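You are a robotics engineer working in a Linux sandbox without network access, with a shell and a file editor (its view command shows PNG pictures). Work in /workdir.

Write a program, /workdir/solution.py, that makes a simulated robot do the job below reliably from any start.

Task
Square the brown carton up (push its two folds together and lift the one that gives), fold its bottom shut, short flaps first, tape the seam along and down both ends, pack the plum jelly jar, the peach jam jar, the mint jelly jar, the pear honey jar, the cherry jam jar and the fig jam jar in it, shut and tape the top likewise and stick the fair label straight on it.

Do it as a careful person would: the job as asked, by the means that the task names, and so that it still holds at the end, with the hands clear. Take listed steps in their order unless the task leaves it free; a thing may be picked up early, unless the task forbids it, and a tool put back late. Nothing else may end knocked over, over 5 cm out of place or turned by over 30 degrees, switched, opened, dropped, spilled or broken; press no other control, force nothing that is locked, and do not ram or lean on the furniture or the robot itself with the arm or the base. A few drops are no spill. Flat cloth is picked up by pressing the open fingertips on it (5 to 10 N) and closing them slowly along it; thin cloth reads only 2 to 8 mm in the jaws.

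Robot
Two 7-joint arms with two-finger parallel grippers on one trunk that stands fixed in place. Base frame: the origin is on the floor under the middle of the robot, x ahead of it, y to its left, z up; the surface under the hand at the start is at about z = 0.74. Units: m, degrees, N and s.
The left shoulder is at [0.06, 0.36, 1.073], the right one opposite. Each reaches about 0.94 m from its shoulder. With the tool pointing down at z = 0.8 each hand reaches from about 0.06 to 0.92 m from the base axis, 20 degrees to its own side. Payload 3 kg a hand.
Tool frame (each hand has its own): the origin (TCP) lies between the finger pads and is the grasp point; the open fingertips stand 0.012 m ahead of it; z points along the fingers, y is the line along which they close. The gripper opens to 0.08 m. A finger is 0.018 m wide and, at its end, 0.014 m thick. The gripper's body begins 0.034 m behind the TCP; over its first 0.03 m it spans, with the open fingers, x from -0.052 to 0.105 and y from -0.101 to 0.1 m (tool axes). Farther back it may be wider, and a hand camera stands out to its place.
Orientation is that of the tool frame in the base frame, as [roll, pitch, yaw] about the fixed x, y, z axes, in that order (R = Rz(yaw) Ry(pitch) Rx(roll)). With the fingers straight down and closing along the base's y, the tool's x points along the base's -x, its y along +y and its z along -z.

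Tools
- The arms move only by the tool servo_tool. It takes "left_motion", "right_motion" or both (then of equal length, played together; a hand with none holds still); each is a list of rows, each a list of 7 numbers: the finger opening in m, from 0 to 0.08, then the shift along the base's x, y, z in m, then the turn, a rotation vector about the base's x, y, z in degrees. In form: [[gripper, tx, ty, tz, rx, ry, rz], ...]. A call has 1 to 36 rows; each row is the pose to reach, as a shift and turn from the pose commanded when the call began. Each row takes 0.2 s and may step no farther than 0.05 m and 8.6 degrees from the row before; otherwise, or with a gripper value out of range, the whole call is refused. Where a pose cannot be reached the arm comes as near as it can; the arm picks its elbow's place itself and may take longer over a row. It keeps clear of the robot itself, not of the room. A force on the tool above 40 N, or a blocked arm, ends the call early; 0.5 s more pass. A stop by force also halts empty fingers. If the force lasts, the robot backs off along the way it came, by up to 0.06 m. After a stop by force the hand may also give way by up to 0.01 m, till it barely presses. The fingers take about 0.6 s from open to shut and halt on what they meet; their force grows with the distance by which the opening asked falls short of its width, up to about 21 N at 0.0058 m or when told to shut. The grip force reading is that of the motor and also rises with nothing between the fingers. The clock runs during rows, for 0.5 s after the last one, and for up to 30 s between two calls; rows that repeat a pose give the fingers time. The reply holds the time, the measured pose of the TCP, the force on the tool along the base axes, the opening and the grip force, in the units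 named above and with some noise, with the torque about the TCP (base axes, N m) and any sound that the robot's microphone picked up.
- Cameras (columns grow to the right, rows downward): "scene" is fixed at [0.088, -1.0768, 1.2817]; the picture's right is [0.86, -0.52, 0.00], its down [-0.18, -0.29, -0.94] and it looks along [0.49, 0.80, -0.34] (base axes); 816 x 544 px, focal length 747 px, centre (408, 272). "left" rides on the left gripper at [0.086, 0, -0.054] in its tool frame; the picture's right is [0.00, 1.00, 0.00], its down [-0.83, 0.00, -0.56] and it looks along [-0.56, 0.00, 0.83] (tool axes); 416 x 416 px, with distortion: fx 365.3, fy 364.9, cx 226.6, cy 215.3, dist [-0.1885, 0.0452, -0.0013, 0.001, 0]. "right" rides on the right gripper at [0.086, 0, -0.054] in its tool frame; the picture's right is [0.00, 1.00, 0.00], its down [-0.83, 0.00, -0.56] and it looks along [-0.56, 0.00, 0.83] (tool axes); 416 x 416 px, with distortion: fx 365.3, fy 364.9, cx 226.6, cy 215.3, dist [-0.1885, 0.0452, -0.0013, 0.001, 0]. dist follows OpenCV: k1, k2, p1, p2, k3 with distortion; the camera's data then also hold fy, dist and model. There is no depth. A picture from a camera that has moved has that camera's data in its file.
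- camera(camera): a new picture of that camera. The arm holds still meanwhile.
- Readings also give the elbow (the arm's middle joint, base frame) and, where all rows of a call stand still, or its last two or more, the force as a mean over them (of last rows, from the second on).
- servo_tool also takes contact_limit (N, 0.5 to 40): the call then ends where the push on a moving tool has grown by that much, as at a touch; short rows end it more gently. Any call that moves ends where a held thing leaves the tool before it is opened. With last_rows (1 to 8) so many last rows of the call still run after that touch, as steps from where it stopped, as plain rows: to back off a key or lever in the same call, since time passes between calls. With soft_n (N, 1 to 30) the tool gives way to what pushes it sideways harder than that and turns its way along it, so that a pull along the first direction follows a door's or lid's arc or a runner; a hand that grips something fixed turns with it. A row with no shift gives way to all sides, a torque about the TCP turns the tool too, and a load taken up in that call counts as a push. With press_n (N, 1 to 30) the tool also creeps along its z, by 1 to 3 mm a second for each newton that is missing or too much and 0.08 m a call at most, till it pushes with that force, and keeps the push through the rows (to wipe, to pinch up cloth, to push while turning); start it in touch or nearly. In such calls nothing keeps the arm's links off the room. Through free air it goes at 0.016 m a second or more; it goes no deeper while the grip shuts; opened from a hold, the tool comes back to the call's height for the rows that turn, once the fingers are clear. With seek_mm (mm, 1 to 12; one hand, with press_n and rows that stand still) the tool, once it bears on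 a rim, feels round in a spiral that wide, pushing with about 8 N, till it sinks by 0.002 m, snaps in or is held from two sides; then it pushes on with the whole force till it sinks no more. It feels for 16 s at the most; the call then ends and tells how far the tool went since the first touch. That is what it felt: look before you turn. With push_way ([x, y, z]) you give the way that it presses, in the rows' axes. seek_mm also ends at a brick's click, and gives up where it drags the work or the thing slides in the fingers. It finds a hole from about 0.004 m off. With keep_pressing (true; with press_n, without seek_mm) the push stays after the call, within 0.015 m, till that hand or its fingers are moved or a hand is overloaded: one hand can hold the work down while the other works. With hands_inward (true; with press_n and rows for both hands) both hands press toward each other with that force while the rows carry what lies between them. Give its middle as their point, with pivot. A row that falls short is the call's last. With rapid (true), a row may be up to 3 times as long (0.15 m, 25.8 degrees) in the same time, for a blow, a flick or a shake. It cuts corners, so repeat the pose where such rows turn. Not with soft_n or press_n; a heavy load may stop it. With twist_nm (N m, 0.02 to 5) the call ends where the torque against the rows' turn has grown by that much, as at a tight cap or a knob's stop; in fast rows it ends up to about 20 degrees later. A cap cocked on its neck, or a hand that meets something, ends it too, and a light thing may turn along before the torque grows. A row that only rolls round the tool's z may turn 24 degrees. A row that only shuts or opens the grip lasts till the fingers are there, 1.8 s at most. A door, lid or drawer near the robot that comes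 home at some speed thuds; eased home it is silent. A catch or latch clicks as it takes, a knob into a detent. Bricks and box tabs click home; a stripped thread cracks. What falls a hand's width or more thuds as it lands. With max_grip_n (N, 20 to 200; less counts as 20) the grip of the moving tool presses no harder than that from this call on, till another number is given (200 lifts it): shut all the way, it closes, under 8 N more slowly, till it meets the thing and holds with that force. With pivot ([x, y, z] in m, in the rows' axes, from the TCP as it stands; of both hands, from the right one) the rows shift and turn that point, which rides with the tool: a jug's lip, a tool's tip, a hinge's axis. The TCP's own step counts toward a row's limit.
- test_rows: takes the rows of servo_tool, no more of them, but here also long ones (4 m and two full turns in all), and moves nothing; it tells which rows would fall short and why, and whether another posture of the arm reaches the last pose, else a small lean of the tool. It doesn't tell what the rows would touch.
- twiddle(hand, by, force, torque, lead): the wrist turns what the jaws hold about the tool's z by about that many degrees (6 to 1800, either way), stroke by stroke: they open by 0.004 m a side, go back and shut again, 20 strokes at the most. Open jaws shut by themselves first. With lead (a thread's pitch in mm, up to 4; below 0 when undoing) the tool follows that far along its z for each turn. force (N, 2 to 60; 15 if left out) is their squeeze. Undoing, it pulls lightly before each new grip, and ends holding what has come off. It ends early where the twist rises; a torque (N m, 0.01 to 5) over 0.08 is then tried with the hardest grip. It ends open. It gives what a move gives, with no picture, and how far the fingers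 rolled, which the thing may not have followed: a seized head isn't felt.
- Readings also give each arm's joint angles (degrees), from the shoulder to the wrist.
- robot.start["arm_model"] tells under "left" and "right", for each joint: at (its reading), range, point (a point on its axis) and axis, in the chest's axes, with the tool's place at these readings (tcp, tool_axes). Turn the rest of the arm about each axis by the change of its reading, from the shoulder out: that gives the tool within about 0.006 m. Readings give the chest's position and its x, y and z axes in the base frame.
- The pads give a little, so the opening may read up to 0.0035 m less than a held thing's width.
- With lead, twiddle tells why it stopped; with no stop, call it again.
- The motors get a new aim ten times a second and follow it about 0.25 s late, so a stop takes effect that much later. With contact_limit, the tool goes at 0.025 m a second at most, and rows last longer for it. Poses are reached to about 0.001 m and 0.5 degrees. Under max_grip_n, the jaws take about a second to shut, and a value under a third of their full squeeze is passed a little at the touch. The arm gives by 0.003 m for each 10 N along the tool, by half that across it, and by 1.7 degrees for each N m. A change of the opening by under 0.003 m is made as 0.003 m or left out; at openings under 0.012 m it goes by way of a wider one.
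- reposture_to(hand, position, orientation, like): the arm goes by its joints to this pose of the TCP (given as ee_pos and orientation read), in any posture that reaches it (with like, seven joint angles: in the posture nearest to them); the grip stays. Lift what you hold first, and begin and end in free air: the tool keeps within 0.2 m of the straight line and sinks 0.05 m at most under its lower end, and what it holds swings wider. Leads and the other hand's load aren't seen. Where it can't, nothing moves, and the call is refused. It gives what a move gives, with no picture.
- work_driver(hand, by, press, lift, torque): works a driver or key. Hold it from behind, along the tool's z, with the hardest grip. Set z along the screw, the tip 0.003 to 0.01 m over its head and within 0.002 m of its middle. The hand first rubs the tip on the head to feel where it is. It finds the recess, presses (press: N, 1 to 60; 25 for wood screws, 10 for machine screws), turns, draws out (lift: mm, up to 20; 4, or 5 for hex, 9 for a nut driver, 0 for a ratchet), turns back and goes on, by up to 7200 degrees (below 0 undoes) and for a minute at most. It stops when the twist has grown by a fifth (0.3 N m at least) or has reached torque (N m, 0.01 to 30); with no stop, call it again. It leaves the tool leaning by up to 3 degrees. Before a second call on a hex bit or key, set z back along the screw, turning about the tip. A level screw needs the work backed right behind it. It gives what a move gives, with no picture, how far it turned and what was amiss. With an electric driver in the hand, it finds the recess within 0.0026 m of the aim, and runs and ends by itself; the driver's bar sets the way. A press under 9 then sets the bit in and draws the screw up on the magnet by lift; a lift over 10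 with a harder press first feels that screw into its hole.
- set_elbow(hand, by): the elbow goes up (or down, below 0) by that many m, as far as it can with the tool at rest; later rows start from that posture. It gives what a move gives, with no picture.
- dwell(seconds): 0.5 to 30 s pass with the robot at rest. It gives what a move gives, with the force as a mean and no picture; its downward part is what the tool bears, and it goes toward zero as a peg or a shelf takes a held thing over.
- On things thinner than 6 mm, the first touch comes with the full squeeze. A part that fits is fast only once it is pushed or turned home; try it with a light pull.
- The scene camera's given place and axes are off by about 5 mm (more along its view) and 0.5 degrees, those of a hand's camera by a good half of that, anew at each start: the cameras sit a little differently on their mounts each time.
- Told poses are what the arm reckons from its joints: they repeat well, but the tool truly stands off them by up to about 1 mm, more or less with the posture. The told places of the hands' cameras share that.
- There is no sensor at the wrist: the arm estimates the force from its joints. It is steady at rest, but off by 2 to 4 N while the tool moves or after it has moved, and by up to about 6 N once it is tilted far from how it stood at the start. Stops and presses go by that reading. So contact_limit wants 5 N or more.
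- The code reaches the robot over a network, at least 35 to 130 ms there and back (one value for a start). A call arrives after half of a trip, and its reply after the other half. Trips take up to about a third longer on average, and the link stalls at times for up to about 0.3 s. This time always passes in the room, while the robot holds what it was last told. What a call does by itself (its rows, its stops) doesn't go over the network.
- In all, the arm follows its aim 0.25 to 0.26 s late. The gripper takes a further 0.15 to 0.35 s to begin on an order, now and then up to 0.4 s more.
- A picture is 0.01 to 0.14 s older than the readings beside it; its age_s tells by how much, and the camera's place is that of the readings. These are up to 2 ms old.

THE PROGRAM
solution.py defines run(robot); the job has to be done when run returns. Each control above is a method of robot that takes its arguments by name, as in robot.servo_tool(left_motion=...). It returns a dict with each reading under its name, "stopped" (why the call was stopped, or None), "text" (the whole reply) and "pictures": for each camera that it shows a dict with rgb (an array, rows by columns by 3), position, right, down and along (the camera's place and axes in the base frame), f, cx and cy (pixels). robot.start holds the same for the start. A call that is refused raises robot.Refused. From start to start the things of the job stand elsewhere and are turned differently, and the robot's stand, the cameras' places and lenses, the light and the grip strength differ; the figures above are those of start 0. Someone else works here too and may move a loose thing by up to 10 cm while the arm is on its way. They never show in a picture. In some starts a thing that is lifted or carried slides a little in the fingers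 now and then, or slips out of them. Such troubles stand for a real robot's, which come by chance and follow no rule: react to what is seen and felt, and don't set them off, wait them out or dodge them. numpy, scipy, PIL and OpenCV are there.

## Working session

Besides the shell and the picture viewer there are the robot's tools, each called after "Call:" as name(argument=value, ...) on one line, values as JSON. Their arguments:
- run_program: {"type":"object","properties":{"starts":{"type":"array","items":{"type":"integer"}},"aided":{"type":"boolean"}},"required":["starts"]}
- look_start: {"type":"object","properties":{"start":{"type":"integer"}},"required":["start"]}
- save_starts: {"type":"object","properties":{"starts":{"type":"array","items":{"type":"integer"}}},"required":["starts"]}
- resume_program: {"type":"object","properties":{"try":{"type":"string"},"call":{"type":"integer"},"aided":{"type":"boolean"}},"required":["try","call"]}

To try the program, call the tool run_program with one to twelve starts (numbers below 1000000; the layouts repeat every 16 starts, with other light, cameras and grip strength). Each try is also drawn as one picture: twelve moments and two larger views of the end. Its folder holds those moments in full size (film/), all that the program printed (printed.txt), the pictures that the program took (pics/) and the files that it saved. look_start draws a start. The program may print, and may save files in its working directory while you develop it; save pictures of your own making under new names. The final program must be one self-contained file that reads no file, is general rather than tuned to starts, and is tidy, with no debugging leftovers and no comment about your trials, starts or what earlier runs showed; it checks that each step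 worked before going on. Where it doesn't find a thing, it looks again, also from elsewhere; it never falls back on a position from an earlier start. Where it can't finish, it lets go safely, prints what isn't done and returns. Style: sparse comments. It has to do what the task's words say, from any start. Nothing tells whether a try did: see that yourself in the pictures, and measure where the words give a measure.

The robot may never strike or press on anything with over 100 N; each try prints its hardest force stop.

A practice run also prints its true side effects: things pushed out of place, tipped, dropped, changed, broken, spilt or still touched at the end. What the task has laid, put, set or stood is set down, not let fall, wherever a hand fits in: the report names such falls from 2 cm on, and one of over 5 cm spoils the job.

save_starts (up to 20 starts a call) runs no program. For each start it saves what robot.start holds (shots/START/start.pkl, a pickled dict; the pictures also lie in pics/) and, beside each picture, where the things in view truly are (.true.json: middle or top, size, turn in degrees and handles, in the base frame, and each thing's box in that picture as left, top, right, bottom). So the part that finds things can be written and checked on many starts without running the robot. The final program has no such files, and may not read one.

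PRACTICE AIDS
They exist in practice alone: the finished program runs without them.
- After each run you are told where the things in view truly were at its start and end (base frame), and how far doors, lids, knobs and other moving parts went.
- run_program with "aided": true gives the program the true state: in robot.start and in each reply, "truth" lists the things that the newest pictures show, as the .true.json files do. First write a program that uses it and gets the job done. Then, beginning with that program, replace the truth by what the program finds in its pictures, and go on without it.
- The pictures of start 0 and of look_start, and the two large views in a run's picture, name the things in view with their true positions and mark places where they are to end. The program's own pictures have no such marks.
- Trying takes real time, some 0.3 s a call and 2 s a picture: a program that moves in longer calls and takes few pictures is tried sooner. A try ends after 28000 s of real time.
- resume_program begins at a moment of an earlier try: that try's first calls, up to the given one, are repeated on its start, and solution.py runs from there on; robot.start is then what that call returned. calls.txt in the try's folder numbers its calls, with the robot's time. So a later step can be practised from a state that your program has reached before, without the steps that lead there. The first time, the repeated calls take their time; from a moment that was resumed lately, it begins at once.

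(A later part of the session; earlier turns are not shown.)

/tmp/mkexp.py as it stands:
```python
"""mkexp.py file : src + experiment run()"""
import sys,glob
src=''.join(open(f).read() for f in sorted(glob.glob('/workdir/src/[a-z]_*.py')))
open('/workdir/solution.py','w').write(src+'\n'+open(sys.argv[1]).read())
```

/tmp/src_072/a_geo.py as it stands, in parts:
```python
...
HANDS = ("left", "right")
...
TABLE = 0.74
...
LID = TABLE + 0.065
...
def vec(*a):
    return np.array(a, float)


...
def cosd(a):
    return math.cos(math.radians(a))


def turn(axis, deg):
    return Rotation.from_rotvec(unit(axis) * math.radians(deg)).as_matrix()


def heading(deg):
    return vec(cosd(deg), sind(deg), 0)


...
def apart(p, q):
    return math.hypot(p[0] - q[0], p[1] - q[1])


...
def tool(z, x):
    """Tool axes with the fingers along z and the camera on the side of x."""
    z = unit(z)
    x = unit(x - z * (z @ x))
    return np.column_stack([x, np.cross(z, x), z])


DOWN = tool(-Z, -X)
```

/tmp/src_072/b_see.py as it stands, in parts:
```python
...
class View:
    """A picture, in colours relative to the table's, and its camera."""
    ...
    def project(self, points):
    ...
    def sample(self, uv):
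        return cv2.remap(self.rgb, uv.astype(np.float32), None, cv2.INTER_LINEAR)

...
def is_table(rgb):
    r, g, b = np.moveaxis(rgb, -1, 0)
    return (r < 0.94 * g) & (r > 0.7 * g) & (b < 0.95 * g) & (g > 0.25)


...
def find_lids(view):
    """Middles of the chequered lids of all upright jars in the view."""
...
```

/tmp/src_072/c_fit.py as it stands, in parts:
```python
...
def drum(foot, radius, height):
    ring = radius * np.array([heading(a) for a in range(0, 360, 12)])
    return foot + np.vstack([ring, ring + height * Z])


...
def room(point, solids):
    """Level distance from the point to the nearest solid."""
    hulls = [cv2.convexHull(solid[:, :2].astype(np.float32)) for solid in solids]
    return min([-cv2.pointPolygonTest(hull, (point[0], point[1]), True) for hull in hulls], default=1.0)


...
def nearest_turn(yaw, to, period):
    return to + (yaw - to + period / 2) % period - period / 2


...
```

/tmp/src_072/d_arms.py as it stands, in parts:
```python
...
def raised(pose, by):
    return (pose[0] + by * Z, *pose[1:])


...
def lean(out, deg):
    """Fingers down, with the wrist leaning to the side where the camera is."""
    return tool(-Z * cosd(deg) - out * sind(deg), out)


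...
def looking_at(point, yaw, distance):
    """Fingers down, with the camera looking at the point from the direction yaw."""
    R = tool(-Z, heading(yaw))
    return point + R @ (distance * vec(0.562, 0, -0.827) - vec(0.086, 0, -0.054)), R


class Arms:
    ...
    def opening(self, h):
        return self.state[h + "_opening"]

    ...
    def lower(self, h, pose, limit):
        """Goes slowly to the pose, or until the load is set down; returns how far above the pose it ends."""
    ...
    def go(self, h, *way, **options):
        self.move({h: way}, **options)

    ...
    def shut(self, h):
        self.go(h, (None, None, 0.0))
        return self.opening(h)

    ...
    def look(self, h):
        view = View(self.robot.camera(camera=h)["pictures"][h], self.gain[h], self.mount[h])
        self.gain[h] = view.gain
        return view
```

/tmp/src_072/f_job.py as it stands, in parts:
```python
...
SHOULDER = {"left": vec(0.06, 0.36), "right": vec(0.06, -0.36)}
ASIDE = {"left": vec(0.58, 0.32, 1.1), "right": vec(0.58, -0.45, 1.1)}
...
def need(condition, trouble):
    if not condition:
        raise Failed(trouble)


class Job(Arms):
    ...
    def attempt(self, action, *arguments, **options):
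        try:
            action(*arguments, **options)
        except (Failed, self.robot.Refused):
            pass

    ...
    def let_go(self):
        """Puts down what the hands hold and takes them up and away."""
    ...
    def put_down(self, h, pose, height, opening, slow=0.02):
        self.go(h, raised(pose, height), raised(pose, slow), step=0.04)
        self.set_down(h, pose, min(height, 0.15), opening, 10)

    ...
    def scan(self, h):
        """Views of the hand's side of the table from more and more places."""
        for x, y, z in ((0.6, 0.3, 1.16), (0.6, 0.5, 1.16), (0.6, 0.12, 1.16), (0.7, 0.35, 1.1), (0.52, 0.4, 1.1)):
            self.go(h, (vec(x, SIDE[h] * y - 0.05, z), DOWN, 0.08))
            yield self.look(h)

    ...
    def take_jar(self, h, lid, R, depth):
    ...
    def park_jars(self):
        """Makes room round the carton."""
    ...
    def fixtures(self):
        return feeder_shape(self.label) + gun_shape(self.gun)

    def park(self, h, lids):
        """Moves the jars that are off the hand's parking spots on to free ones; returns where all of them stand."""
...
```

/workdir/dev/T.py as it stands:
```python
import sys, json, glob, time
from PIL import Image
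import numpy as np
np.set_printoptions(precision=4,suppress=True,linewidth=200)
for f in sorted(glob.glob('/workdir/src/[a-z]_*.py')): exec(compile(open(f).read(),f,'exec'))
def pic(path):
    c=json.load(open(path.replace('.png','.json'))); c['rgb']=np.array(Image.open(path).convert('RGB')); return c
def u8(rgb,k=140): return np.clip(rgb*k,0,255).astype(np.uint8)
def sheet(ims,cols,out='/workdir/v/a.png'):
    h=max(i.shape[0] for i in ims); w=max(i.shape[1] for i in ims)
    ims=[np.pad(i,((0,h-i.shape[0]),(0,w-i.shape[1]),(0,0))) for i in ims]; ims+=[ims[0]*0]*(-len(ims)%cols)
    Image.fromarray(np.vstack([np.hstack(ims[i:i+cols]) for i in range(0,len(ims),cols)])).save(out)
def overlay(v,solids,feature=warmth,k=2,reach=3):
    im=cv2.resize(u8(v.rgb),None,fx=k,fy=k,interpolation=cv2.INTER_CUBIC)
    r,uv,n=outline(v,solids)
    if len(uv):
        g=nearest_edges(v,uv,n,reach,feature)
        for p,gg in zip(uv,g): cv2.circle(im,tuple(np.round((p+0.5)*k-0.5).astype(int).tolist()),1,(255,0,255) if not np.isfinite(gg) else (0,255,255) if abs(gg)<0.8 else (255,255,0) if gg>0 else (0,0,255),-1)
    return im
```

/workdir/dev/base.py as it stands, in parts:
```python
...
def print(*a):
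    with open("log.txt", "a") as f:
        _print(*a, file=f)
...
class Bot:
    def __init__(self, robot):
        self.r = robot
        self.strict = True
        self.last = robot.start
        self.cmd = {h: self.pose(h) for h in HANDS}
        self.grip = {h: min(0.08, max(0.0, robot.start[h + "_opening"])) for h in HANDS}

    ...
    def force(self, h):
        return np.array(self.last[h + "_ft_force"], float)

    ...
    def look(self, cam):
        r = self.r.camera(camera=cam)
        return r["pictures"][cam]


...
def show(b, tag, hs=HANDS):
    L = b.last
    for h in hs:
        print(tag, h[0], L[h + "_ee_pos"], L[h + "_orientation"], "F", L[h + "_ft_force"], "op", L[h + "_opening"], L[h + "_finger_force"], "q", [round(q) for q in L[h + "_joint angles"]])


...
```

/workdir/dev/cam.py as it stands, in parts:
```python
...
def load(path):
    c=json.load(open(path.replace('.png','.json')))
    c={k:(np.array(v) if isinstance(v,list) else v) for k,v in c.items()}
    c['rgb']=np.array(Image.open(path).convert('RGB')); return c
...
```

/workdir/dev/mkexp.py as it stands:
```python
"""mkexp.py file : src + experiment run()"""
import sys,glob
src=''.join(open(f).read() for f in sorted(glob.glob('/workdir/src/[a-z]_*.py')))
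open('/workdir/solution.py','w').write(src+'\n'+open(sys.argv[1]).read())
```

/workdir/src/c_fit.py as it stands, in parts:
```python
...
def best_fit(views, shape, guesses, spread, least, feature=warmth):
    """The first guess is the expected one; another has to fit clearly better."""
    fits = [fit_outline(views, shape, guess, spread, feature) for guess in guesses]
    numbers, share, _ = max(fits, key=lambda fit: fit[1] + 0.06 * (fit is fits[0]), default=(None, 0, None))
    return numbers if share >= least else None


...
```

View /workdir/v/a.png

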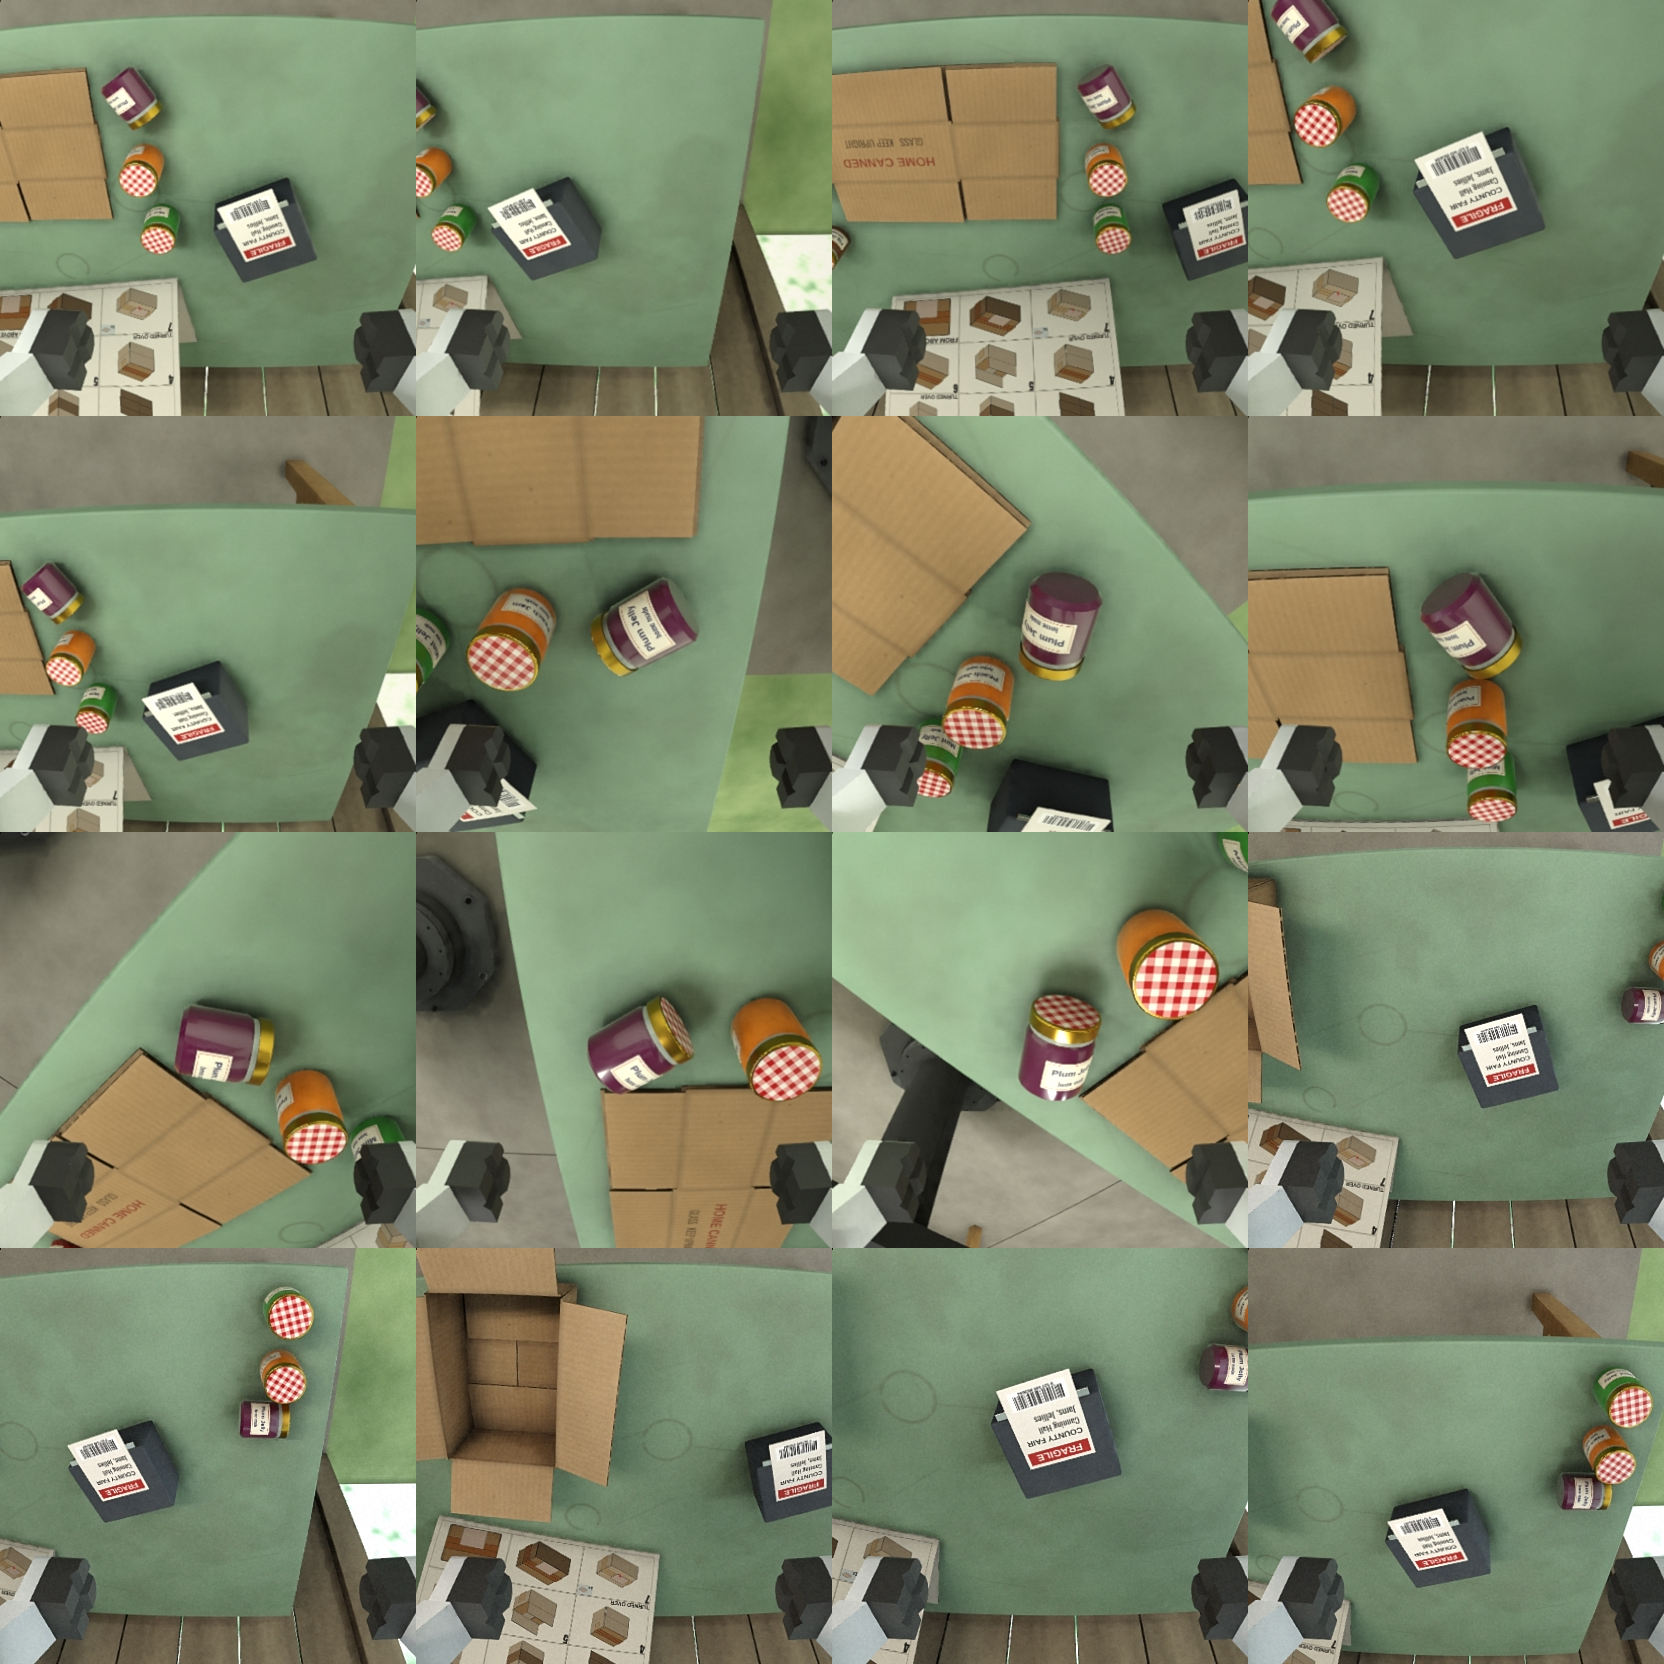

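```bash
cd /workdir; python - <<'E'
exec(open('dev/T.py').read())
import pickle,os
for s in range(112,122):
    out=[]
    for f,y in (('002_left',0.42),('004_right',-0.4)):
        v=View(pic(f'runs/072_start{s}/pics/{f}.png'))
        xs=np.arange(0.5,0.62,0.001); P=np.array([[x,y,TABLE] for x in xs])
        t=is_table(v.sample(v.project(P[None]))[0]); out.append(round(float(xs[t.argmax()]),3))
    print(s,out)
L=pickle.load(open('runs/071_start7/ly.pkl','rb'))
ims=[]
for e in [e for e in L if e['h']=='left'][5:11]:
    v=View(e['pic']); p=(0.643,0.130,33)
    axes=tool(heading(p[2]),Z); S=[vec(p[0],p[1],TABLE+0.026)+drum(-0.0325*Z,0.026,0.065)@axes.T]
    im=overlay(v,S,k=3); c=(v.project(vec(0.643,0.13,0.766))*3).astype(int)
    ims.append(im[c[1]-220:c[1]+220,c[0]-220:c[0]+220])
sheet(ims,3)
E
```

```text
112 [0.548, 0.551]
113 [0.549, 0.545]
114 [0.548, 0.549]
115 [0.545, 0.545]
116 [0.549, 0.548]
117 [0.546, 0.545]
118 [0.549, 0.544]
119 [0.545, 0.548]
120 [0.547, 0.545]
121 [0.545, 0.549]
```

View /workdir/v/a.png

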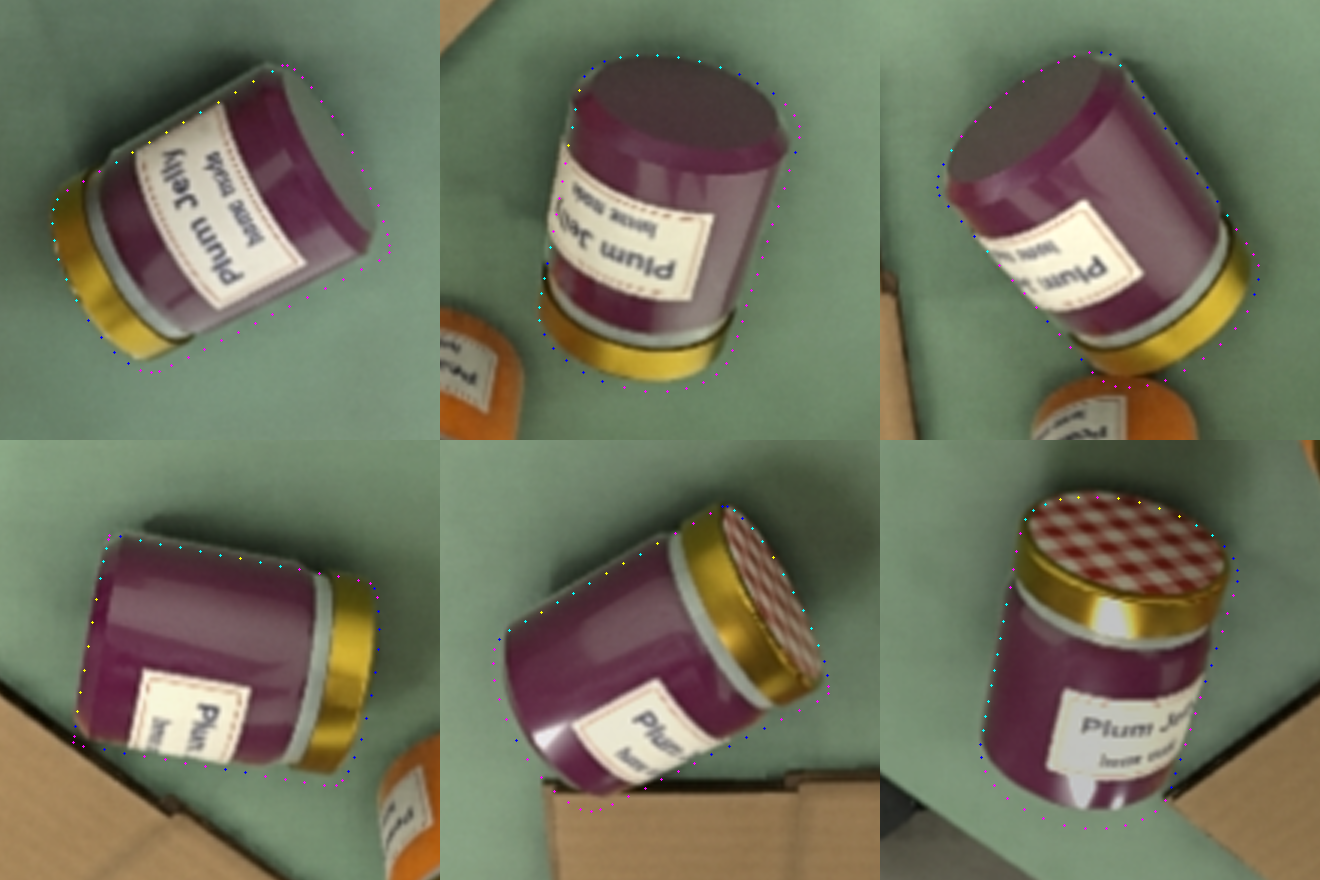

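```bash
cd /workdir; cat > /tmp/e3.py <<'E'
import json, pickle
np.set_printoptions(precision=4,suppress=True,linewidth=200)
def log(*a):
    with open('log.txt','a') as f: print(*a,file=f)
REC=[]
class Prox:
    def __init__(s,r): s._r=r; s.start=r.start; s.Refused=r.Refused; s.T={}; s.n=0
    def __getattr__(s,name):
        def call(**kw):
            s.n+=1; rep=getattr(s._r,name)(**kw)
            s.T.update({t['name']:t for t in rep.get('truth',[])})
            if name=='camera': REC.append(dict(n=s.n,tag=s.__dict__.get('tag'),h=kw['camera'],pic=rep['pictures'][kw['camera']],T=[{a:t[a] for a in('name','centre','yaw','tilt')} for t in rep['truth'] if 'jar' in t['name'] or 'gun' in t['name'] or 'label' in t['name']]))
            elif s.__dict__.get('tag'):
                for h in HANDS:
                    if h+'_motion' in kw:
                        q=np.array(rep[h+'_joint angles']); m=np.minimum(q-[-164,-99,-164,25,-164,-33,-209],[164,99,164,174,164,179,119]-q)
                        log('  #%d'%s.n,h[0],np.round(rep[h+'_ee_pos'],3),np.round(rep[h+'_ft_force']),rep[h+'_opening'],'m%d/%d'%(m.min(),m.argmin()+1),rep['stopped'] or '',[l for l in rep['text'].split('\n') if 'heard' in l or 'reach' in l])
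            return rep
        return call
def fallen_grip(self, h, jar, near):
    x, y = SHOULDER[h] - jar[:2]
    inward, beyond = math.degrees(math.atan2(y, x)) % 360, max(math.hypot(x, y) - 0.765, 0)
    grips = []
    for k in range(4):
        yaw, half = nearest_turn(jar[2] + 90 * k, 180, 360), (0.026, 0.0325)[k % 2]
        tilt = 300 * beyond / max(cosd(yaw - inward), 0.1)
        clear = min(0.012, *(room(jar[:2] + s * heading(yaw + 90)[:2], near) for s in (half + 0.014, -half - 0.014)))
        if abs(yaw - 180) < 105:
            grips.append((clear - 0.001 * max(tilt - 33, 0) - 1e-6 * abs(yaw - 180), yaw, min(tilt, 33), half))
    return max(grips)[1:]
def stand_jar(self, h, jar, near, see):
    ys = np.arange(0.12, 0.53, 0.02) if h == "left" else np.arange(-0.7, -0.27, 0.02)
    site = max((vec(0.612, y, TABLE + 0.033) for y in ys), key=lambda p: min(0.06, *(room(p + vec(0.02, s, 0), near) for s in (-0.07, 0, 0.07))) - 0.01 * apart(p, jar))
    log('site',site)
    for _ in range(4):
        jar = see(jar)
        if abs(jar[2] % 360 - 180) < 15 and apart(jar, site) < 0.015:
            break
        yaw, tilt, half = fallen_grip(self, h, jar, near)
        log('grip',jar,yaw,tilt,half)
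        hold = vec(*jar[:2], site[2]), lean(heading(yaw), tilt)
        goal = site, lean(heading(np.clip(nearest_turn(yaw + 180 - jar[2], 180, 360), 90, 270)), 0 if half > 0.03 else tilt)
        self.go(h, (hold[0] + 0.14 * Z, hold[1], min(2 * half + 0.016, 0.08)), raised(hold, 0.05))
        self.go(h, hold, step=0.01, contact_limit=12)
        need(abs(self.shut(h) - 2 * half) < 0.005, "the fingers missed the fallen jar")
        self.held[h] = (hold, 0.12, self.opening(h) + 0.012)
        self.go(h, raised(hold, 0.1), ((hold[0] + site) / 2 + 0.1 * Z, lean(-X, tilt)))
        self.put_down(h, goal, 0.1, self.opening(h) + 0.012)
        jar = vec(*site[:2], jar[2] + math.degrees(math.atan2(goal[1][1, 0], goal[1][0, 0])) - yaw)
    out = heading(jar[2])
    hold = vec(*jar[:2], TABLE + 0.026) + 0.02 * out, lean(out, 50)
    self.go(h, (hold[0] + 0.12 * Z, hold[1], 0.07), raised(hold, 0.05))
    self.go(h, hold, step=0.01, contact_limit=12)
    need(0.046 < self.shut(h) < 0.056, "the fingers missed the fallen jar")
    self.held[h] = (hold, 0.12, 0.07)
    self.go(h, raised(hold, 0.06))
    self.put_down(h, (vec(*site[:2], TABLE + 0.0525), lean(out, -40)), 0.04, 0.07)
    self.go(h, raised(self.aim[h], 0.05), (self.aim[h][0] + 0.12 * Z, DOWN))
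def topple(j,h,lid,site,place,yaw):
    """lay the jar with its lid towards yaw"""
    j.take_jar(h,lid,DOWN if apart(lid,SHOULDER[h])>9 else turn(Y,-25)@DOWN,0.008)
    j.go(h,raised(j.aim[h],0.11)); R=turn(Y,50)@DOWN
    mid=vec(*site,TABLE+0.03)
    j.go(h,(mid+0.14*Z,),(mid+0.12*Z,R),(mid+0.02*Z,R)); j.lower(h,(mid-0.002*Z,R),6); j.go(h,(None,None,0.078),(),()); j.go(h,(mid+0.12*Z,)); j.held.clear()
    c=vec(*site,TABLE+0.027)-0.026*X
    d=(yaw+180)%360-180; y0=180 if abs(d)<=90 else 90 if d>0 else 270
    j.go(h,(c+0.12*Z,lean(heading(y0),0),0.08)); j.go(h,(c+0.007*Z,),step=0.02); w=j.shut(h); j.go(h,(c+0.12*Z,))
    p=vec(*place,TABLE+0.034); tilt=np.clip(300*(apart(p,SHOULDER[h])-0.77),0,30)
    j.go(h,((p+c)/2+0.12*Z,DOWN),(p+0.12*Z,lean(heading(y0+d),tilt if y0!=180 else 0)))
    j.go(h,(p+0.02*Z,)); j.lower(h,(p,j.aim[h][1]),8); j.go(h,(None,None,min(w+0.012,0.08)),(),()); j.go(h,(p+0.12*Z,)); j.go(h,(vec(0.65,p[1],1.0),DOWN))
def run(robot):
    robot=Prox(robot); j=Job(robot)
    for _ in range(5):
        try: j.park_jars(); break
        except Failed as e: log('park',e); j.let_go()
    rng=np.random.default_rng(int(robot.start['pictures']['left']['f']*1000))
    def truth_jar():
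        t=[t for n,t in robot.T.items() if 'jar' in n and t['tilt']>60][0]; return t
    for h in HANDS:
        for k in (2,1,0):
            try:
                robot.tag=None
                for _ in range(50):
                    place=rng.uniform((0.6,0.1),(0.82,0.55)) if h=='left' else rng.uniform((0.6,-0.74),(0.82,-0.3))
                    near=j.fixtures()+[drum(s,0.026,0) for i,s in enumerate(j.spots[h]) if i!=k]
                    if room(place,j.fixtures()[:1])>0.11 and room(place,near)>0.055 and apart(place,SHOULDER[h])<0.79: break
                yaw=rng.uniform(0,360); log('=====',h,k,place,yaw)
                site=(0.635,-0.35) if h=='right' else (0.635,0.42 if j.label[0]>0.74 else 0.12)
                topple(j,h,j.spots[h][k],site,place,yaw)
                robot.tag='scan'
                for v in j.scan(h): pass
                t=truth_jar(); log('lies',t['name'],t['centre'],t['yaw'],t['tilt'])
                def see(jar):
                    robot.tag='close'; j.go(h,(*looking_at(vec(*jar[:2],TABLE+0.026),180,0.25),0.08)); j.look(h); t=truth_jar(); log('sees',t['centre'],t['yaw'],t['tilt'],'expected',jar)
                    return vec(*t['centre'][:2],nearest_turn(t['yaw']+90,jar[2],180))
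                stand_jar(j,h,vec(*t['centre'][:2],yaw),near,see)
                robot.tag=None
                lids=[l for l in find_lids(next(j.scan(h)))]
                t=robot.T[t['name']]; log('ends',t['centre'],t['tilt'])
                j.park(h,[vec(*t['centre'][:2],LID)]+[s for i,s in enumerate(j.spots[h]) if i!=k])
            except (Failed,robot.Refused,IndexError) as e:
                log('FAILED',repr(e)); j.let_go(); break
        j.attempt(j.go,h,(ASIDE[h],DOWN))
    pickle.dump([r for r in REC if r['tag']],open('ly.pkl','wb'))
E
python dev/mkexp.py /tmp/e3.py
```

```text
(no output)
```

Call:
run_program(starts=[2,7,12], aided=true)

```text
start 2: the program ran to its end; ended at 531 s after 338 calls; force stops 0; side effects: none; picture: runs/073_start2/film.png
truly, at the start (base frame, m): brown carton middle [0.685, -0.031, 0.742], turned -81.0 degrees; plum jelly jar middle [0.648, 0.153, 0.772], turned -34.0 degrees; brown carton inside top [0.646, -0.037, 0.816], turned -81.0 degrees; peach jam jar middle [0.764, 0.15, 0.772], turned -50.0 degrees; mint jelly jar middle [0.853, 0.153, 0.772], turned -96.0 degrees; pear honey jar middle [0.644, -0.349, 0.772], turned -134.0 degrees; cherry jam jar middle [0.747, -0.308, 0.772], turned -104.0 degrees; fig jam jar middle [0.859, -0.342, 0.772], turned -105.0 degrees; fair label middle [0.7, 0.273, 0.815], turned -69.0 degrees; brown carton back bottom flap middle [0.626, -0.187, 0.751], turned to 0.0 degrees (shut 90.0, open 0.0); brown carton right bottom flap middle [0.635, -0.218, 0.744], turned to -0.0 degrees (shut 90.0, open 0.0); brown carton back wall middle [0.708, -0.174, 0.751], turned to 178.0 degrees (shut 90.0, open 0.0); label feeder middle [0.731, 0.285, 0.777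], turned -69.0 degrees; brown carton front bottom flap middle [0.604, -0.044, 0.742], turned to 0.0 degrees (shut 90.0, open 0.0); brown carton back top flap middle [0.79, -0.161, 0.751], turned to 0.0 degrees (shut 90.0, open 0.0); brown carton left bottom flap middle [0.603, -0.011, 0.748], turned to 0.0 degrees (shut 90.0, open 0.0)
truly, at the end (base frame, m): brown carton middle [0.686, -0.031, 0.742], turned -81.0 degrees; plum jelly jar middle [0.763, 0.52, 0.772], turned -30.0 degrees; brown carton inside top [0.646, -0.037, 0.816], turned -81.0 degrees; peach jam jar middle [0.683, 0.52, 0.772], turned -33.0 degrees; mint jelly jar middle [0.588, -0.719, 0.772], turned 93.0 degrees; pear honey jar middle [0.744, -0.721, 0.772], turned 56.0 degrees; cherry jam jar middle [0.669, -0.72, 0.772], turned 101.0 degrees; fig jam jar middle [0.709, -0.555, 0.765], turned 64.0 degrees; fair label middle [0.7, 0.273, 0.815], turned -69.0 degrees; label feeder middle [0.731, 0.285, 0.777], turned -69.0 degrees; red tape gun middle [0.815, -0.484, 0.769], turned 2.0 degrees; brown carton right bottom flap middle [0.635, -0.218, 0.744], turned to -0.0 degrees (shut 90.0, open 0.0); brown carton back bottom flap middle [0.626, -0.187, 0.75], turned to 0.4 degrees (shut 90.0, open 0.0)
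truly, parts that move: brown carton back bottom flap turns from 90 (shut) to 0 (open) degrees: 0 at the start, 0 to 0.4 on the way, 0.4 at the end; brown carton right bottom flap turns from 90 (shut) to 0 (open) degrees: -0 at the start, -0 to -0 on the way, -0 at the end; brown carton back wall turns from 90 (shut) to 0 (open) degrees: 178 at the start, 178 to 178 on the way, 178 at the end; brown carton front bottom flap turns from 90 (shut) to 0 (open) degrees: 0 at the start, 0 to 0 on the way, -0 at the end; brown carton back top flap turns from 90 (shut) to 0 (open) degrees: 0 at the start, 0 to 0 on the way, 0 at the end; brown carton left bottom flap turns from 90 (shut) to 0 (open) degrees: 0 at the start, 0 to 0 on the way, 0 at the end; brown carton left wall turns from 90 (shut) to 0 (open) degrees: 2 at the start, 2 to 2 on the way, 2 at the end; brown carton left top flap turns from 90 (shut) to 0 (open) degrees: 0 at the start, 0 to 0 on the way, 0 at the end

start 7: the program ran to its end; ended at 837 s after 527 calls; force stops 0; side effects: none; picture: runs/073_start7/film.png
truly, at the start (base frame, m): brown carton middle [0.726, -0.035, 0.742], turned -90.0 degrees; plum jelly jar middle [0.649, 0.132, 0.772], turned -65.0 degrees; brown carton inside top [0.686, -0.035, 0.816], turned -90.0 degrees; peach jam jar middle [0.741, 0.133, 0.772], turned -45.0 degrees; mint jelly jar middle [0.841, 0.149, 0.772], turned -67.0 degrees; pear honey jar middle [0.606, -0.353, 0.772], turned -117.0 degrees; cherry jam jar middle [0.748, -0.326, 0.772], turned -94.0 degrees; fig jam jar middle [0.886, -0.322, 0.772], turned -131.0 degrees; fair label middle [0.809, 0.292, 0.815], turned -66.0 degrees; brown carton back bottom flap middle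 [0.643, -0.18, 0.751], turned to 0.0 degrees (shut 90.0, open 0.0); brown carton right bottom flap middle [0.647, -0.213, 0.744], turned to -0.0 degrees (shut 90.0, open 0.0); brown carton right wall middle [0.725, -0.213, 0.744], turned to 2.0 degrees (shut 90.0, open 0.0); brown carton back wall middle [0.726, -0.18, 0.751], turned to 178.0 degrees (shut 90.0, open 0.0); label feeder middle [0.839, 0.305, 0.777], turned -66.0 degrees; brown carton right top flap middle [0.804, -0.213, 0.744], turned to -0.0 degrees (shut 90.0, open 0.0); brown carton back top flap middle [0.808, -0.18, 0.751], turned to 0.0 degrees (shut 90.0, open 0.0)
truly, at the end (base frame, m): brown carton middle [0.726, -0.033, 0.742], turned -90.0 degrees; plum jelly jar middle [0.762, 0.52, 0.772], turned 161.0 degrees; brown carton inside top [0.687, -0.033, 0.816], turned -90.0 degrees; peach jam jar middle [0.683, 0.522, 0.772], turned 152.0 degrees; mint jelly jar middle [0.601, 0.52, 0.772], turned 127.0 degrees; pear honey jar middle [0.745, -0.721, 0.772], turned 62.0 degrees; cherry jam jar middle [0.669, -0.721, 0.772], turned 107.0 degrees; fig jam jar middle [0.595, -0.72, 0.772], turned 53.0 degrees; fair label middle [0.809, 0.292, 0.815], turned -66.0 degrees; label feeder middle [0.839, 0.305, 0.777], turned -66.0 degrees; brown carton right bottom flap middle [0.647, -0.21, 0.744], turned to 0.0 degrees (shut 90.0, open 0.0); red tape gun middle [0.84, -0.506, 0.769], turned 17.0 degrees; brown carton back bottom flap middle [0.643, -0.178, 0.751], turned to 0.0 degrees (shut 90.0, open 0.0)
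truly, parts that move: brown carton back bottom flap turns from 90 (shut) to 0 (open) degrees: 0 at the start, 0 to 0 on the way, 0 at the end; brown carton right bottom flap turns from 90 (shut) to 0 (open) degrees: -0 at the start, -0 to -0 on the way, 0 at the end; brown carton right wall turns from 90 (shut) to 0 (open) degrees: 2 at the start, 2 to 2 on the way, 2 at the end; brown carton back wall turns from 90 (shut) to 0 (open) degrees: 178 at the start, 178 to 178 on the way, 178 at the end; brown carton right top flap turns from 90 (shut) to 0 (open) degrees: -0 at the start, -0 to -0 on the way, 0 at the end; brown carton back top flap turns from 90 (shut) to 0 (open) degrees: 0 at the start, 0 to 0 on the way, 0 at the end; brown carton front bottom flap turns from 90 (shut) to 0 (open) degrees: 0 at the start, 0 to 0 on the way, 0 at the end; brown carton left bottom flap turns from 90 (shut) to 0 (open) degrees: 0 at the start, 0 to 0 on the way, 0 at the end

start 12: the program ran to its end; ended at 456 s after 303 calls; force stops 1, the hardest at 45 N; side effects: none; picture: runs/073_start12/film.png
truly, at the start (base frame, m): plum jelly jar middle [0.68, 0.143, 0.772], turned -65.0 degrees; brown carton inside top [0.71, -0.028, 0.816], turned -90.0 degrees; peach jam jar middle [0.766, 0.143, 0.772], turned -52.0 degrees; mint jelly jar middle [0.852, 0.143, 0.772], turned -74.0 degrees; pear honey jar middle [0.68, -0.343, 0.772], turned -120.0 degrees; cherry jam jar middle [0.766, -0.343, 0.772], turned -102.0 degrees; fig jam jar middle [0.852, -0.343, 0.772], turned -115.0 degrees; fair label middle [0.778, 0.27, 0.815], turned -90.0 degrees; brown carton right bottom flap middle [0.671, -0.205, 0.744], turned to -0.0 degrees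 (shut 90.0, open 0.0); brown carton back bottom flap middle [0.667, -0.173, 0.751], turned to 0.0 degrees (shut 90.0, open 0.0); brown carton back wall middle [0.75, -0.173, 0.751], turned to 178.0 degrees (shut 90.0, open 0.0); red tape gun middle [0.768, -0.475, 0.769], turned 0.0 degrees; brown carton back top flap middle [0.833, -0.173, 0.751], turned to 0.0 degrees (shut 90.0, open 0.0); brown carton front bottom flap middle [0.667, -0.028, 0.742], turned to 0.0 degrees (shut 90.0, open 0.0); brown carton left bottom flap middle [0.671, 0.005, 0.748], turned to 0.0 degrees (shut 90.0, open 0.0); brown carton left wall middle [0.75, 0.005, 0.748], turned to 2.0 degrees (shut 90.0, open 0.0)
truly, at the end (base frame, m): plum jelly jar middle [0.623, 0.411, 0.766], turned -90.0 degrees; brown carton inside top [0.711, -0.027, 0.816], turned -90.0 degrees; peach jam jar middle [0.679, 0.523, 0.772], turned 176.0 degrees; mint jelly jar middle [0.598, 0.52, 0.772], turned 124.0 degrees; pear honey jar middle [0.746, -0.72, 0.772], turned -122.0 degrees; cherry jam jar middle [0.671, -0.72, 0.772], turned -96.0 degrees; fig jam jar middle [0.686, -0.312, 0.765], turned -159.0 degrees; fair label middle [0.778, 0.27, 0.815], turned -90.0 degrees; red tape gun middle [0.768, -0.475, 0.769], turned 0.0 degrees; brown carton right bottom flap middle [0.671, -0.204, 0.744], turned to 0.0 degrees (shut 90.0, open 0.0)
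truly, parts that move: brown carton right bottom flap turns from 90 (shut) to 0 (open) degrees: -0 at the start, -0 to -0 on the way, 0 at the end; brown carton back bottom flap turns from 90 (shut) to 0 (open) degrees: 0 at the start, 0 to 0 on the way, 0 at the end; brown carton back wall turns from 90 (shut) to 0 (open) degrees: 178 at the start, 178 to 178 on the way, 178 at the end; brown carton back top flap turns from 90 (shut) to 0 (open) degrees: 0 at the start, 0 to 0 on the way, 0 at the end; brown carton front bottom flap turns from 90 (shut) to 0 (open) degrees: 0 at the start, 0 to 0 on the way, 0 at the end; brown carton left bottom flap turns from 90 (shut) to 0 (open) degrees: 0 at the start, 0 to 0 on the way, 0 at the end; brown carton left wall turns from 90 (shut) to 0 (open) degrees: 2 at the start, 2 to 2 on the way, 2 at the end; brown carton left top flap turns from 90 (shut) to 0 (open) degrees: 0 at the start, 0 to 0 on the way, 0 at the end
```

```bash
cd /workdir; cp /tmp/e3.py dev/e3.py; for s in 2 7 12; do echo "#### $s"; grep -v '^  #' runs/073_start$s/log.txt | cut -c1-200; done
```

```text
#### 2
===== left 2 [0.623  0.4272] 350.68006935323825
lies mint jelly jar [0.634, 0.425, 0.766] -100.0 90
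site [0.612 0.12  0.773]
sees [0.634, 0.425, 0.766] -100.0 90 expected [  0.634    0.425  350.6801]
grip [  0.634   0.425 350.   ] 170.0 0.0 0.026
sees [0.612, 0.118, 0.766] -180.0 90 expected [  0.612   0.12  270.   ]
grip [  0.612   0.118 270.   ] 180.0 0.0 0.0325
sees [0.611, 0.119, 0.766] 90.0 90 expected [  0.612   0.12  180.   ]
FAILED Failed('left hand out of reach, approached as far as the arm can: row 3 (row 3: joint 6 at its end (1 is at the shoulder); short by 0.008 m and 0.0 degrees)')
===== right 2 [ 0.6959 -0.5789] 151.12069841710428
lies mint jelly jar [0.611, 0.119, 0.766] 90.0 90
site [ 0.612 -0.28   0.773]
sees [0.611, 0.119, 0.766] 90.0 90 expected [  0.611    0.119  151.1207]
grip [  0.611   0.119 180.   ] 180.0 0.0 0.026
sees [0.612, -0.28, 0.773] 90.0 91 expected [  0.612  -0.28  180.   ]
ends [0.619, -0.281, 0.78] 2
===== right 1 [ 0.6826 -0.6366] 173.49496309937604
lies cherry jam jar [0.684, -0.625, 0.766] 83.0 90
site [ 0.612 -0.36   0.773]
sees [0.684, -0.625, 0.766] 83.0 90 expected [  0.684  -0.625 173.495]
grip [  0.684  -0.625 173.   ] 173.0 0.0 0.026
sees [0.612, -0.36, 0.766] 90.0 90 expected [  0.612  -0.36  180.   ]
ends [0.612, -0.361, 0.772] 0
===== right 0 [ 0.6307 -0.6414] 154.89210043060552
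lies pear honey jar [0.632, -0.637, 0.765] 65.0 90
site [ 0.612 -0.36   0.773]
sees [0.632, -0.637, 0.765] 65.0 90 expected [  0.632   -0.637  154.8921]
grip [  0.632  -0.637 155.   ] 155.0 0.0 0.026
sees [0.612, -0.359, 0.766] 90.0 90 expected [  0.612  -0.36  180.   ]
ends [0.611, -0.36, 0.772] 0
#### 7
park a jar isn't where it was
===== left 2 [0.623  0.4272] 350.68006935323825
lies mint jelly jar [0.636, 0.425, 0.766] -99.0 90
site [0.612 0.36  0.773]
sees [0.636, 0.425, 0.766] -99.0 90 expected [  0.636    0.425  350.6801]
grip [  0.636   0.425 351.   ] 171.0 0.0 0.026
sees [0.612, 0.36, 0.766] -180.0 90 expected [  0.612   0.36  270.   ]
grip [  0.612   0.36  270.   ] 180.0 0.0 0.0325
sees [0.613, 0.361, 0.766] 90.0 90 expected [  0.612   0.36  180.   ]
ends [0.612, 0.36, 0.772] 0
===== left 1 [0.6222 0.1711] 82.36299706725316
lies peach jam jar [0.619, 0.176, 0.766] -7.0 90
site [0.612 0.18  0.773]
sees [0.619, 0.176, 0.766] -7.0 90 expected [ 0.619  0.176 82.363]
grip [ 0.619  0.176 83.   ] 173.0 0.0 0.0325
sees [0.611, 0.187, 0.766] 90.0 90 expected [   0.612    0.18  -180.   ]
ends [0.612, 0.18, 0.772] 0
===== left 0 [0.6417 0.224 ] 320.07097811965076
lies plum jelly jar [0.652, 0.215, 0.766] -131.0 90
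site [0.612 0.22  0.773]
sees [0.652, 0.215, 0.766] -131.0 90 expected [  0.652   0.215 320.071]
grip [  0.652   0.215 319.   ] 139.0 0.0 0.026
sees [0.611, 0.22, 0.766] 180.0 90 expected [  0.612   0.22  270.   ]
grip [  0.611   0.22  270.   ] 180.0 0.0 0.0325
sees [0.612, 0.22, 0.766] 90.0 90 expected [  0.612   0.22  180.   ]
ends [0.612, 0.22, 0.772] 0
===== right 2 [ 0.7097 -0.3236] 54.56220833382321
lies fig jam jar [0.714, -0.322, 0.765] -35.0 90
site [ 0.612 -0.32   0.773]
sees [0.714, -0.322, 0.765] -35.0 90 expected [ 0.714  -0.322  54.5622]
grip [ 0.714 -0.322 55.   ] 145.0 0.0 0.0325
sees [0.612, -0.321, 0.765] 90.0 90 expected [   0.612   -0.32  -180.   ]
ends [0.611, -0.32, 0.772] 0
===== right 1 [ 0.6532 -0.4796] 324.8804834793447
lies cherry jam jar [0.658, -0.485, 0.766] -125.0 90
site [ 0.612 -0.48   0.773]
sees [0.658, -0.485, 0.766] -125.0 90 expected [  0.658   -0.485  324.8805]
grip [  0.658  -0.485 325.   ] 145.0 0.0 0.026
sees [0.609, -0.48, 0.766] -180.0 90 expected [  0.612  -0.48  270.   ]
grip [  0.609  -0.48  270.   ] 180.0 0.0 0.0325
sees [0.612, -0.479, 0.766] 90.0 90 expected [  0.612  -0.48  180.   ]
ends [0.612, -0.481, 0.772] 0
===== right 0 [ 0.7205 -0.3876] 280.60771897077376
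lies pear honey jar [0.719, -0.394, 0.766] -168.0 90
site [ 0.612 -0.4    0.773]
sees [0.719, -0.394, 0.766] -168.0 90 expected [  0.719   -0.394  280.6077]
grip [  0.719  -0.394 282.   ] 192.0 0.0 0.0325
sees [0.612, -0.396, 0.766] 90.0 90 expected [  0.612  -0.4   180.   ]
ends [0.612, -0.401, 0.772] 0
#### 12
park the fingers missed a jar
===== left 2 [0.623  0.4272] 350.68006935323825
lies mint jelly jar [0.634, 0.425, 0.765] -100.0 90
site [0.612 0.36  0.773]
sees [0.634, 0.425, 0.765] -100.0 90 expected [  0.634    0.425  350.6801]
grip [  0.634   0.425 350.   ] 170.0 0.0 0.026
sees [0.612, 0.361, 0.765] 180.0 90 expected [  0.612   0.36  270.   ]
grip [  0.612   0.361 270.   ] 180.0 0.0 0.0325
sees [0.612, 0.36, 0.765] 90.0 90 expected [  0.612   0.36  180.   ]
ends [0.612, 0.36, 0.772] 0
===== left 1 [0.6222 0.1711] 82.36299706725316
lies peach jam jar [0.621, 0.177, 0.766] -7.0 90
site [0.612 0.18  0.773]
sees [0.621, 0.177, 0.766] -7.0 90 expected [ 0.621  0.177 82.363]
grip [ 0.621  0.177 83.   ] 173.0 0.0 0.0325
sees [0.612, 0.188, 0.766] 90.0 90 expected [   0.612    0.18  -180.   ]
ends [0.612, 0.18, 0.772] 0
===== left 0 [0.7762 0.4508] 100.17237445163308
FAILED Failed('stopped in row 6 (left hand): the force on the tool passed its limit at 45 N (the readings are from after the stop); the commanded pose is now the measured one')
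===== right 2 [ 0.689  -0.3051] 291.1729242531921
lies plum jelly jar [0.623, 0.411, 0.766] -90.0 90
site [ 0.612 -0.28   0.773]
FAILED Failed('right hand out of reach, approached as far as the arm can: row 15 (row 15: the arm would meet the other arm; short by 0.024 m and 0.0 degrees)')
```

```bash
cd /workdir; sed -n 1,42p runs/073_start2/log.txt | cut -c1-170; echo; grep -n "m[0-9]/\|m1[0-9]/\|m-" runs/073_start7/log.txt | cut -c1-150 | head -30
```

```text
===== left 2 [0.623  0.4272] 350.68006935323825
  #95 l [0.599 0.251 1.16 ] [ 1. -1.  3.] 0.0797 m66/4  []
  #97 l [0.599 0.451 1.161] [-2. -2.  2.] 0.0797 m66/4  []
  #99 l [0.599 0.071 1.16 ] [0. 0. 1.] 0.0797 m68/4  []
  #101 l [0.699 0.301 1.1  ] [-1. -2.  1.] 0.0797 m67/4  []
  #103 l [0.52 0.35 1.1 ] [ 1. -1.  0.] 0.0797 m42/4  []
lies mint jelly jar [0.634, 0.425, 0.766] -100.0 90
site [0.612 0.12  0.773]
  #105 l [0.578 0.425 0.92 ] [-1. -0.  1.] 0.0797 m42/4  []
sees [0.634, 0.425, 0.766] -100.0 90 expected [  0.634    0.425  350.6801]
grip [  0.634   0.425 350.   ] 170.0 0.0 0.026
  #107 l [0.633 0.426 0.824] [-2. -2.  2.] 0.0679 m53/4  []
  #108 l [0.633 0.426 0.774] [-2. -1.  4.] 0.0679 m55/4  []
  #109 l [0.632 0.426 0.774] [-0. -1.  4.] 0.0508 m55/4  []
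  #110 l [0.622 0.274 0.873] [-2. -2.  1.] 0.0508 m51/4  []
  #111 l [0.611 0.121 0.794] [-2. -1.  1.] 0.0508 m59/4  []
  #112 l [0.611 0.12  0.774] [-1.  0.  1.] 0.0508 m59/4  []
  #113 l [0.611 0.12  0.774] [-2. -0.  4.] 0.0628 m60/4  []
  #114 l [0.611 0.121 0.798] [-1.  0.  0.] 0.0628 m59/4  []
  #115 l [0.611 0.121 0.873] [-1. -0.  2.] 0.0628 m58/4  []
  #116 l [0.556 0.121 0.919] [-3. -1.  2.] 0.0797 m47/4  []
sees [0.612, 0.118, 0.766] -180.0 90 expected [  0.612   0.12  270.   ]
grip [  0.612   0.118 270.   ] 180.0 0.0 0.0325
  #118 l [0.611 0.119 0.823] [-1.  0.  1.] 0.0797 m59/4  []
  #119 l [0.611 0.118 0.774] [-1. -0.  2.] 0.0797 m60/4  []
  #120 l [0.611 0.118 0.774] [-1.  0.  3.] 0.065 m60/4  []
  #121 l [0.611 0.119 0.873] [-2.  1. -1.] 0.065 m58/4  []
  #122 l [0.611 0.12  0.793] [-0.  0.  0.] 0.065 m59/4  []
  #123 l [0.611 0.121 0.774] [-1. -1.  1.] 0.065 m60/4  []
  #124 l [0.611 0.121 0.774] [-1.  0.  3.] 0.077 m60/4  []
  #125 l [0.611 0.121 0.798] [-1. -2.  0.] 0.077 m59/4  []
  #126 l [0.61  0.122 0.873] [ 1. -1.  1.] 0.077 m58/4  []
  #127 l [0.556 0.121 0.92 ] [1. 1. 1.] 0.0799 m47/4  []
sees [0.611, 0.119, 0.766] 90.0 90 expected [  0.612   0.12  180.   ]
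  #129 l [0.59  0.12  0.816] [-2. -3.  2.] 0.07 m0/6  []
  #130 l [0.59  0.12  0.799] [-3. -2.  1.] 0.07 m0/6  ['left hand out of reach, approached as far as the arm can: row 3 (row 3: joint 6 at its end (1 is at the shoulder);
FAILED Failed('left hand out of reach, approached as far as the arm can: row 3 (row 3: joint 6 at its end (1 is at the shoulder); short by 0.008 m and 0.0 degrees)')
  #132 r [ 0.586 -0.719  0.948] [ 1. -1. -0.] 0.0796 m60/4  []
  #133 r [ 0.586 -0.719  1.08 ] [0. 0. 1.] 0.0796 m68/4  []
  #135 l [0.552 0.12  0.833] [-4. -5.  2.] 0.0799 m0/6  []
  #136 l [0.552 0.12  1.081] [-2. -4.  3.] 0.0799 m25/1  []
  #139 l [0.58  0.319 1.099] [-2. -2.  1.] 0.0799 m53/4  []

36:  #151 l [0.593 0.362 0.815] [ 0. -2. -2.] 0.0701 m8/5  []
37:  #152 l [0.593 0.362 0.766] [ 1. -4. -2.] 0.0701 m1/5  []
38:  #153 l [0.593 0.362 0.766] [ 1. -4. -2.] 0.0515 m1/5  []
39:  #154 l [0.593 0.362 0.826] [ 2. -5. -4.] 0.0515 m10/5  []
69:  #217 l [0.59  0.188 0.816] [ 1. -4. -2.] 0.0701 m12/5  []
70:  #218 l [0.59  0.187 0.766] [ 2. -5. -2.] 0.0701 m6/5  []
71:  #219 l [0.59  0.187 0.766] [ 3. -5. -2.] 0.0518 m5/5  []
72:  #220 l [0.59  0.187 0.826] [ 0. -4. -3.] 0.0518 m14/5  []
114:  #294 l [0.592 0.221 0.816] [ 1. -4. -3.] 0.0701 m14/5  []
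115:  #295 l [0.592 0.22  0.766] [ 0. -3. -2.] 0.0701 m7/5  []
116:  #296 l [0.592 0.22  0.766] [ 1. -3. -2.] 0.0509 m7/5  []
117:  #297 l [0.592 0.22  0.826] [ 1. -2. -4.] 0.0509 m16/5  []
147:  #361 r [ 0.592 -0.322  0.816] [0. 2. 2.] 0.0701 m6/5  []
148:  #362 r [ 0.592 -0.32   0.766] [2. 1. 1.] 0.0701 m0/5  []
149:  #363 r [ 0.592 -0.321  0.766] [2. 1. 2.] 0.0509 m0/5  []
150:  #364 r [ 0.592 -0.321  0.826] [ 3.  2. -1.] 0.0509 m9/5  []
192:  #438 r [ 0.592 -0.479  0.816] [0. 0. 2.] 0.0701 m14/5  []
193:  #439 r [ 0.592 -0.48   0.766] [2. 1. 1.] 0.0701 m9/5  []
194:  #440 r [ 0.592 -0.479  0.766] [2. 2. 2.] 0.0518 m9/5  []
195:  #441 r [ 0.592 -0.478  0.826] [ 3.  2. -1.] 0.0518 m15/5  []
225:  #504 r [ 0.592 -0.397  0.816] [ 1. -0.  3.] 0.0701 m3/5  []
226:  #505 r [ 0.592 -0.396  0.766] [1. 2. 4.] 0.0701 m0/5  []
227:  #506 r [ 0.592 -0.396  0.766] [1. 2. 4.] 0.0512 m0/5  []
228:  #507 r [ 0.591 -0.396  0.826] [ 1. -0. -2.] 0.0512 m6/5  []
```

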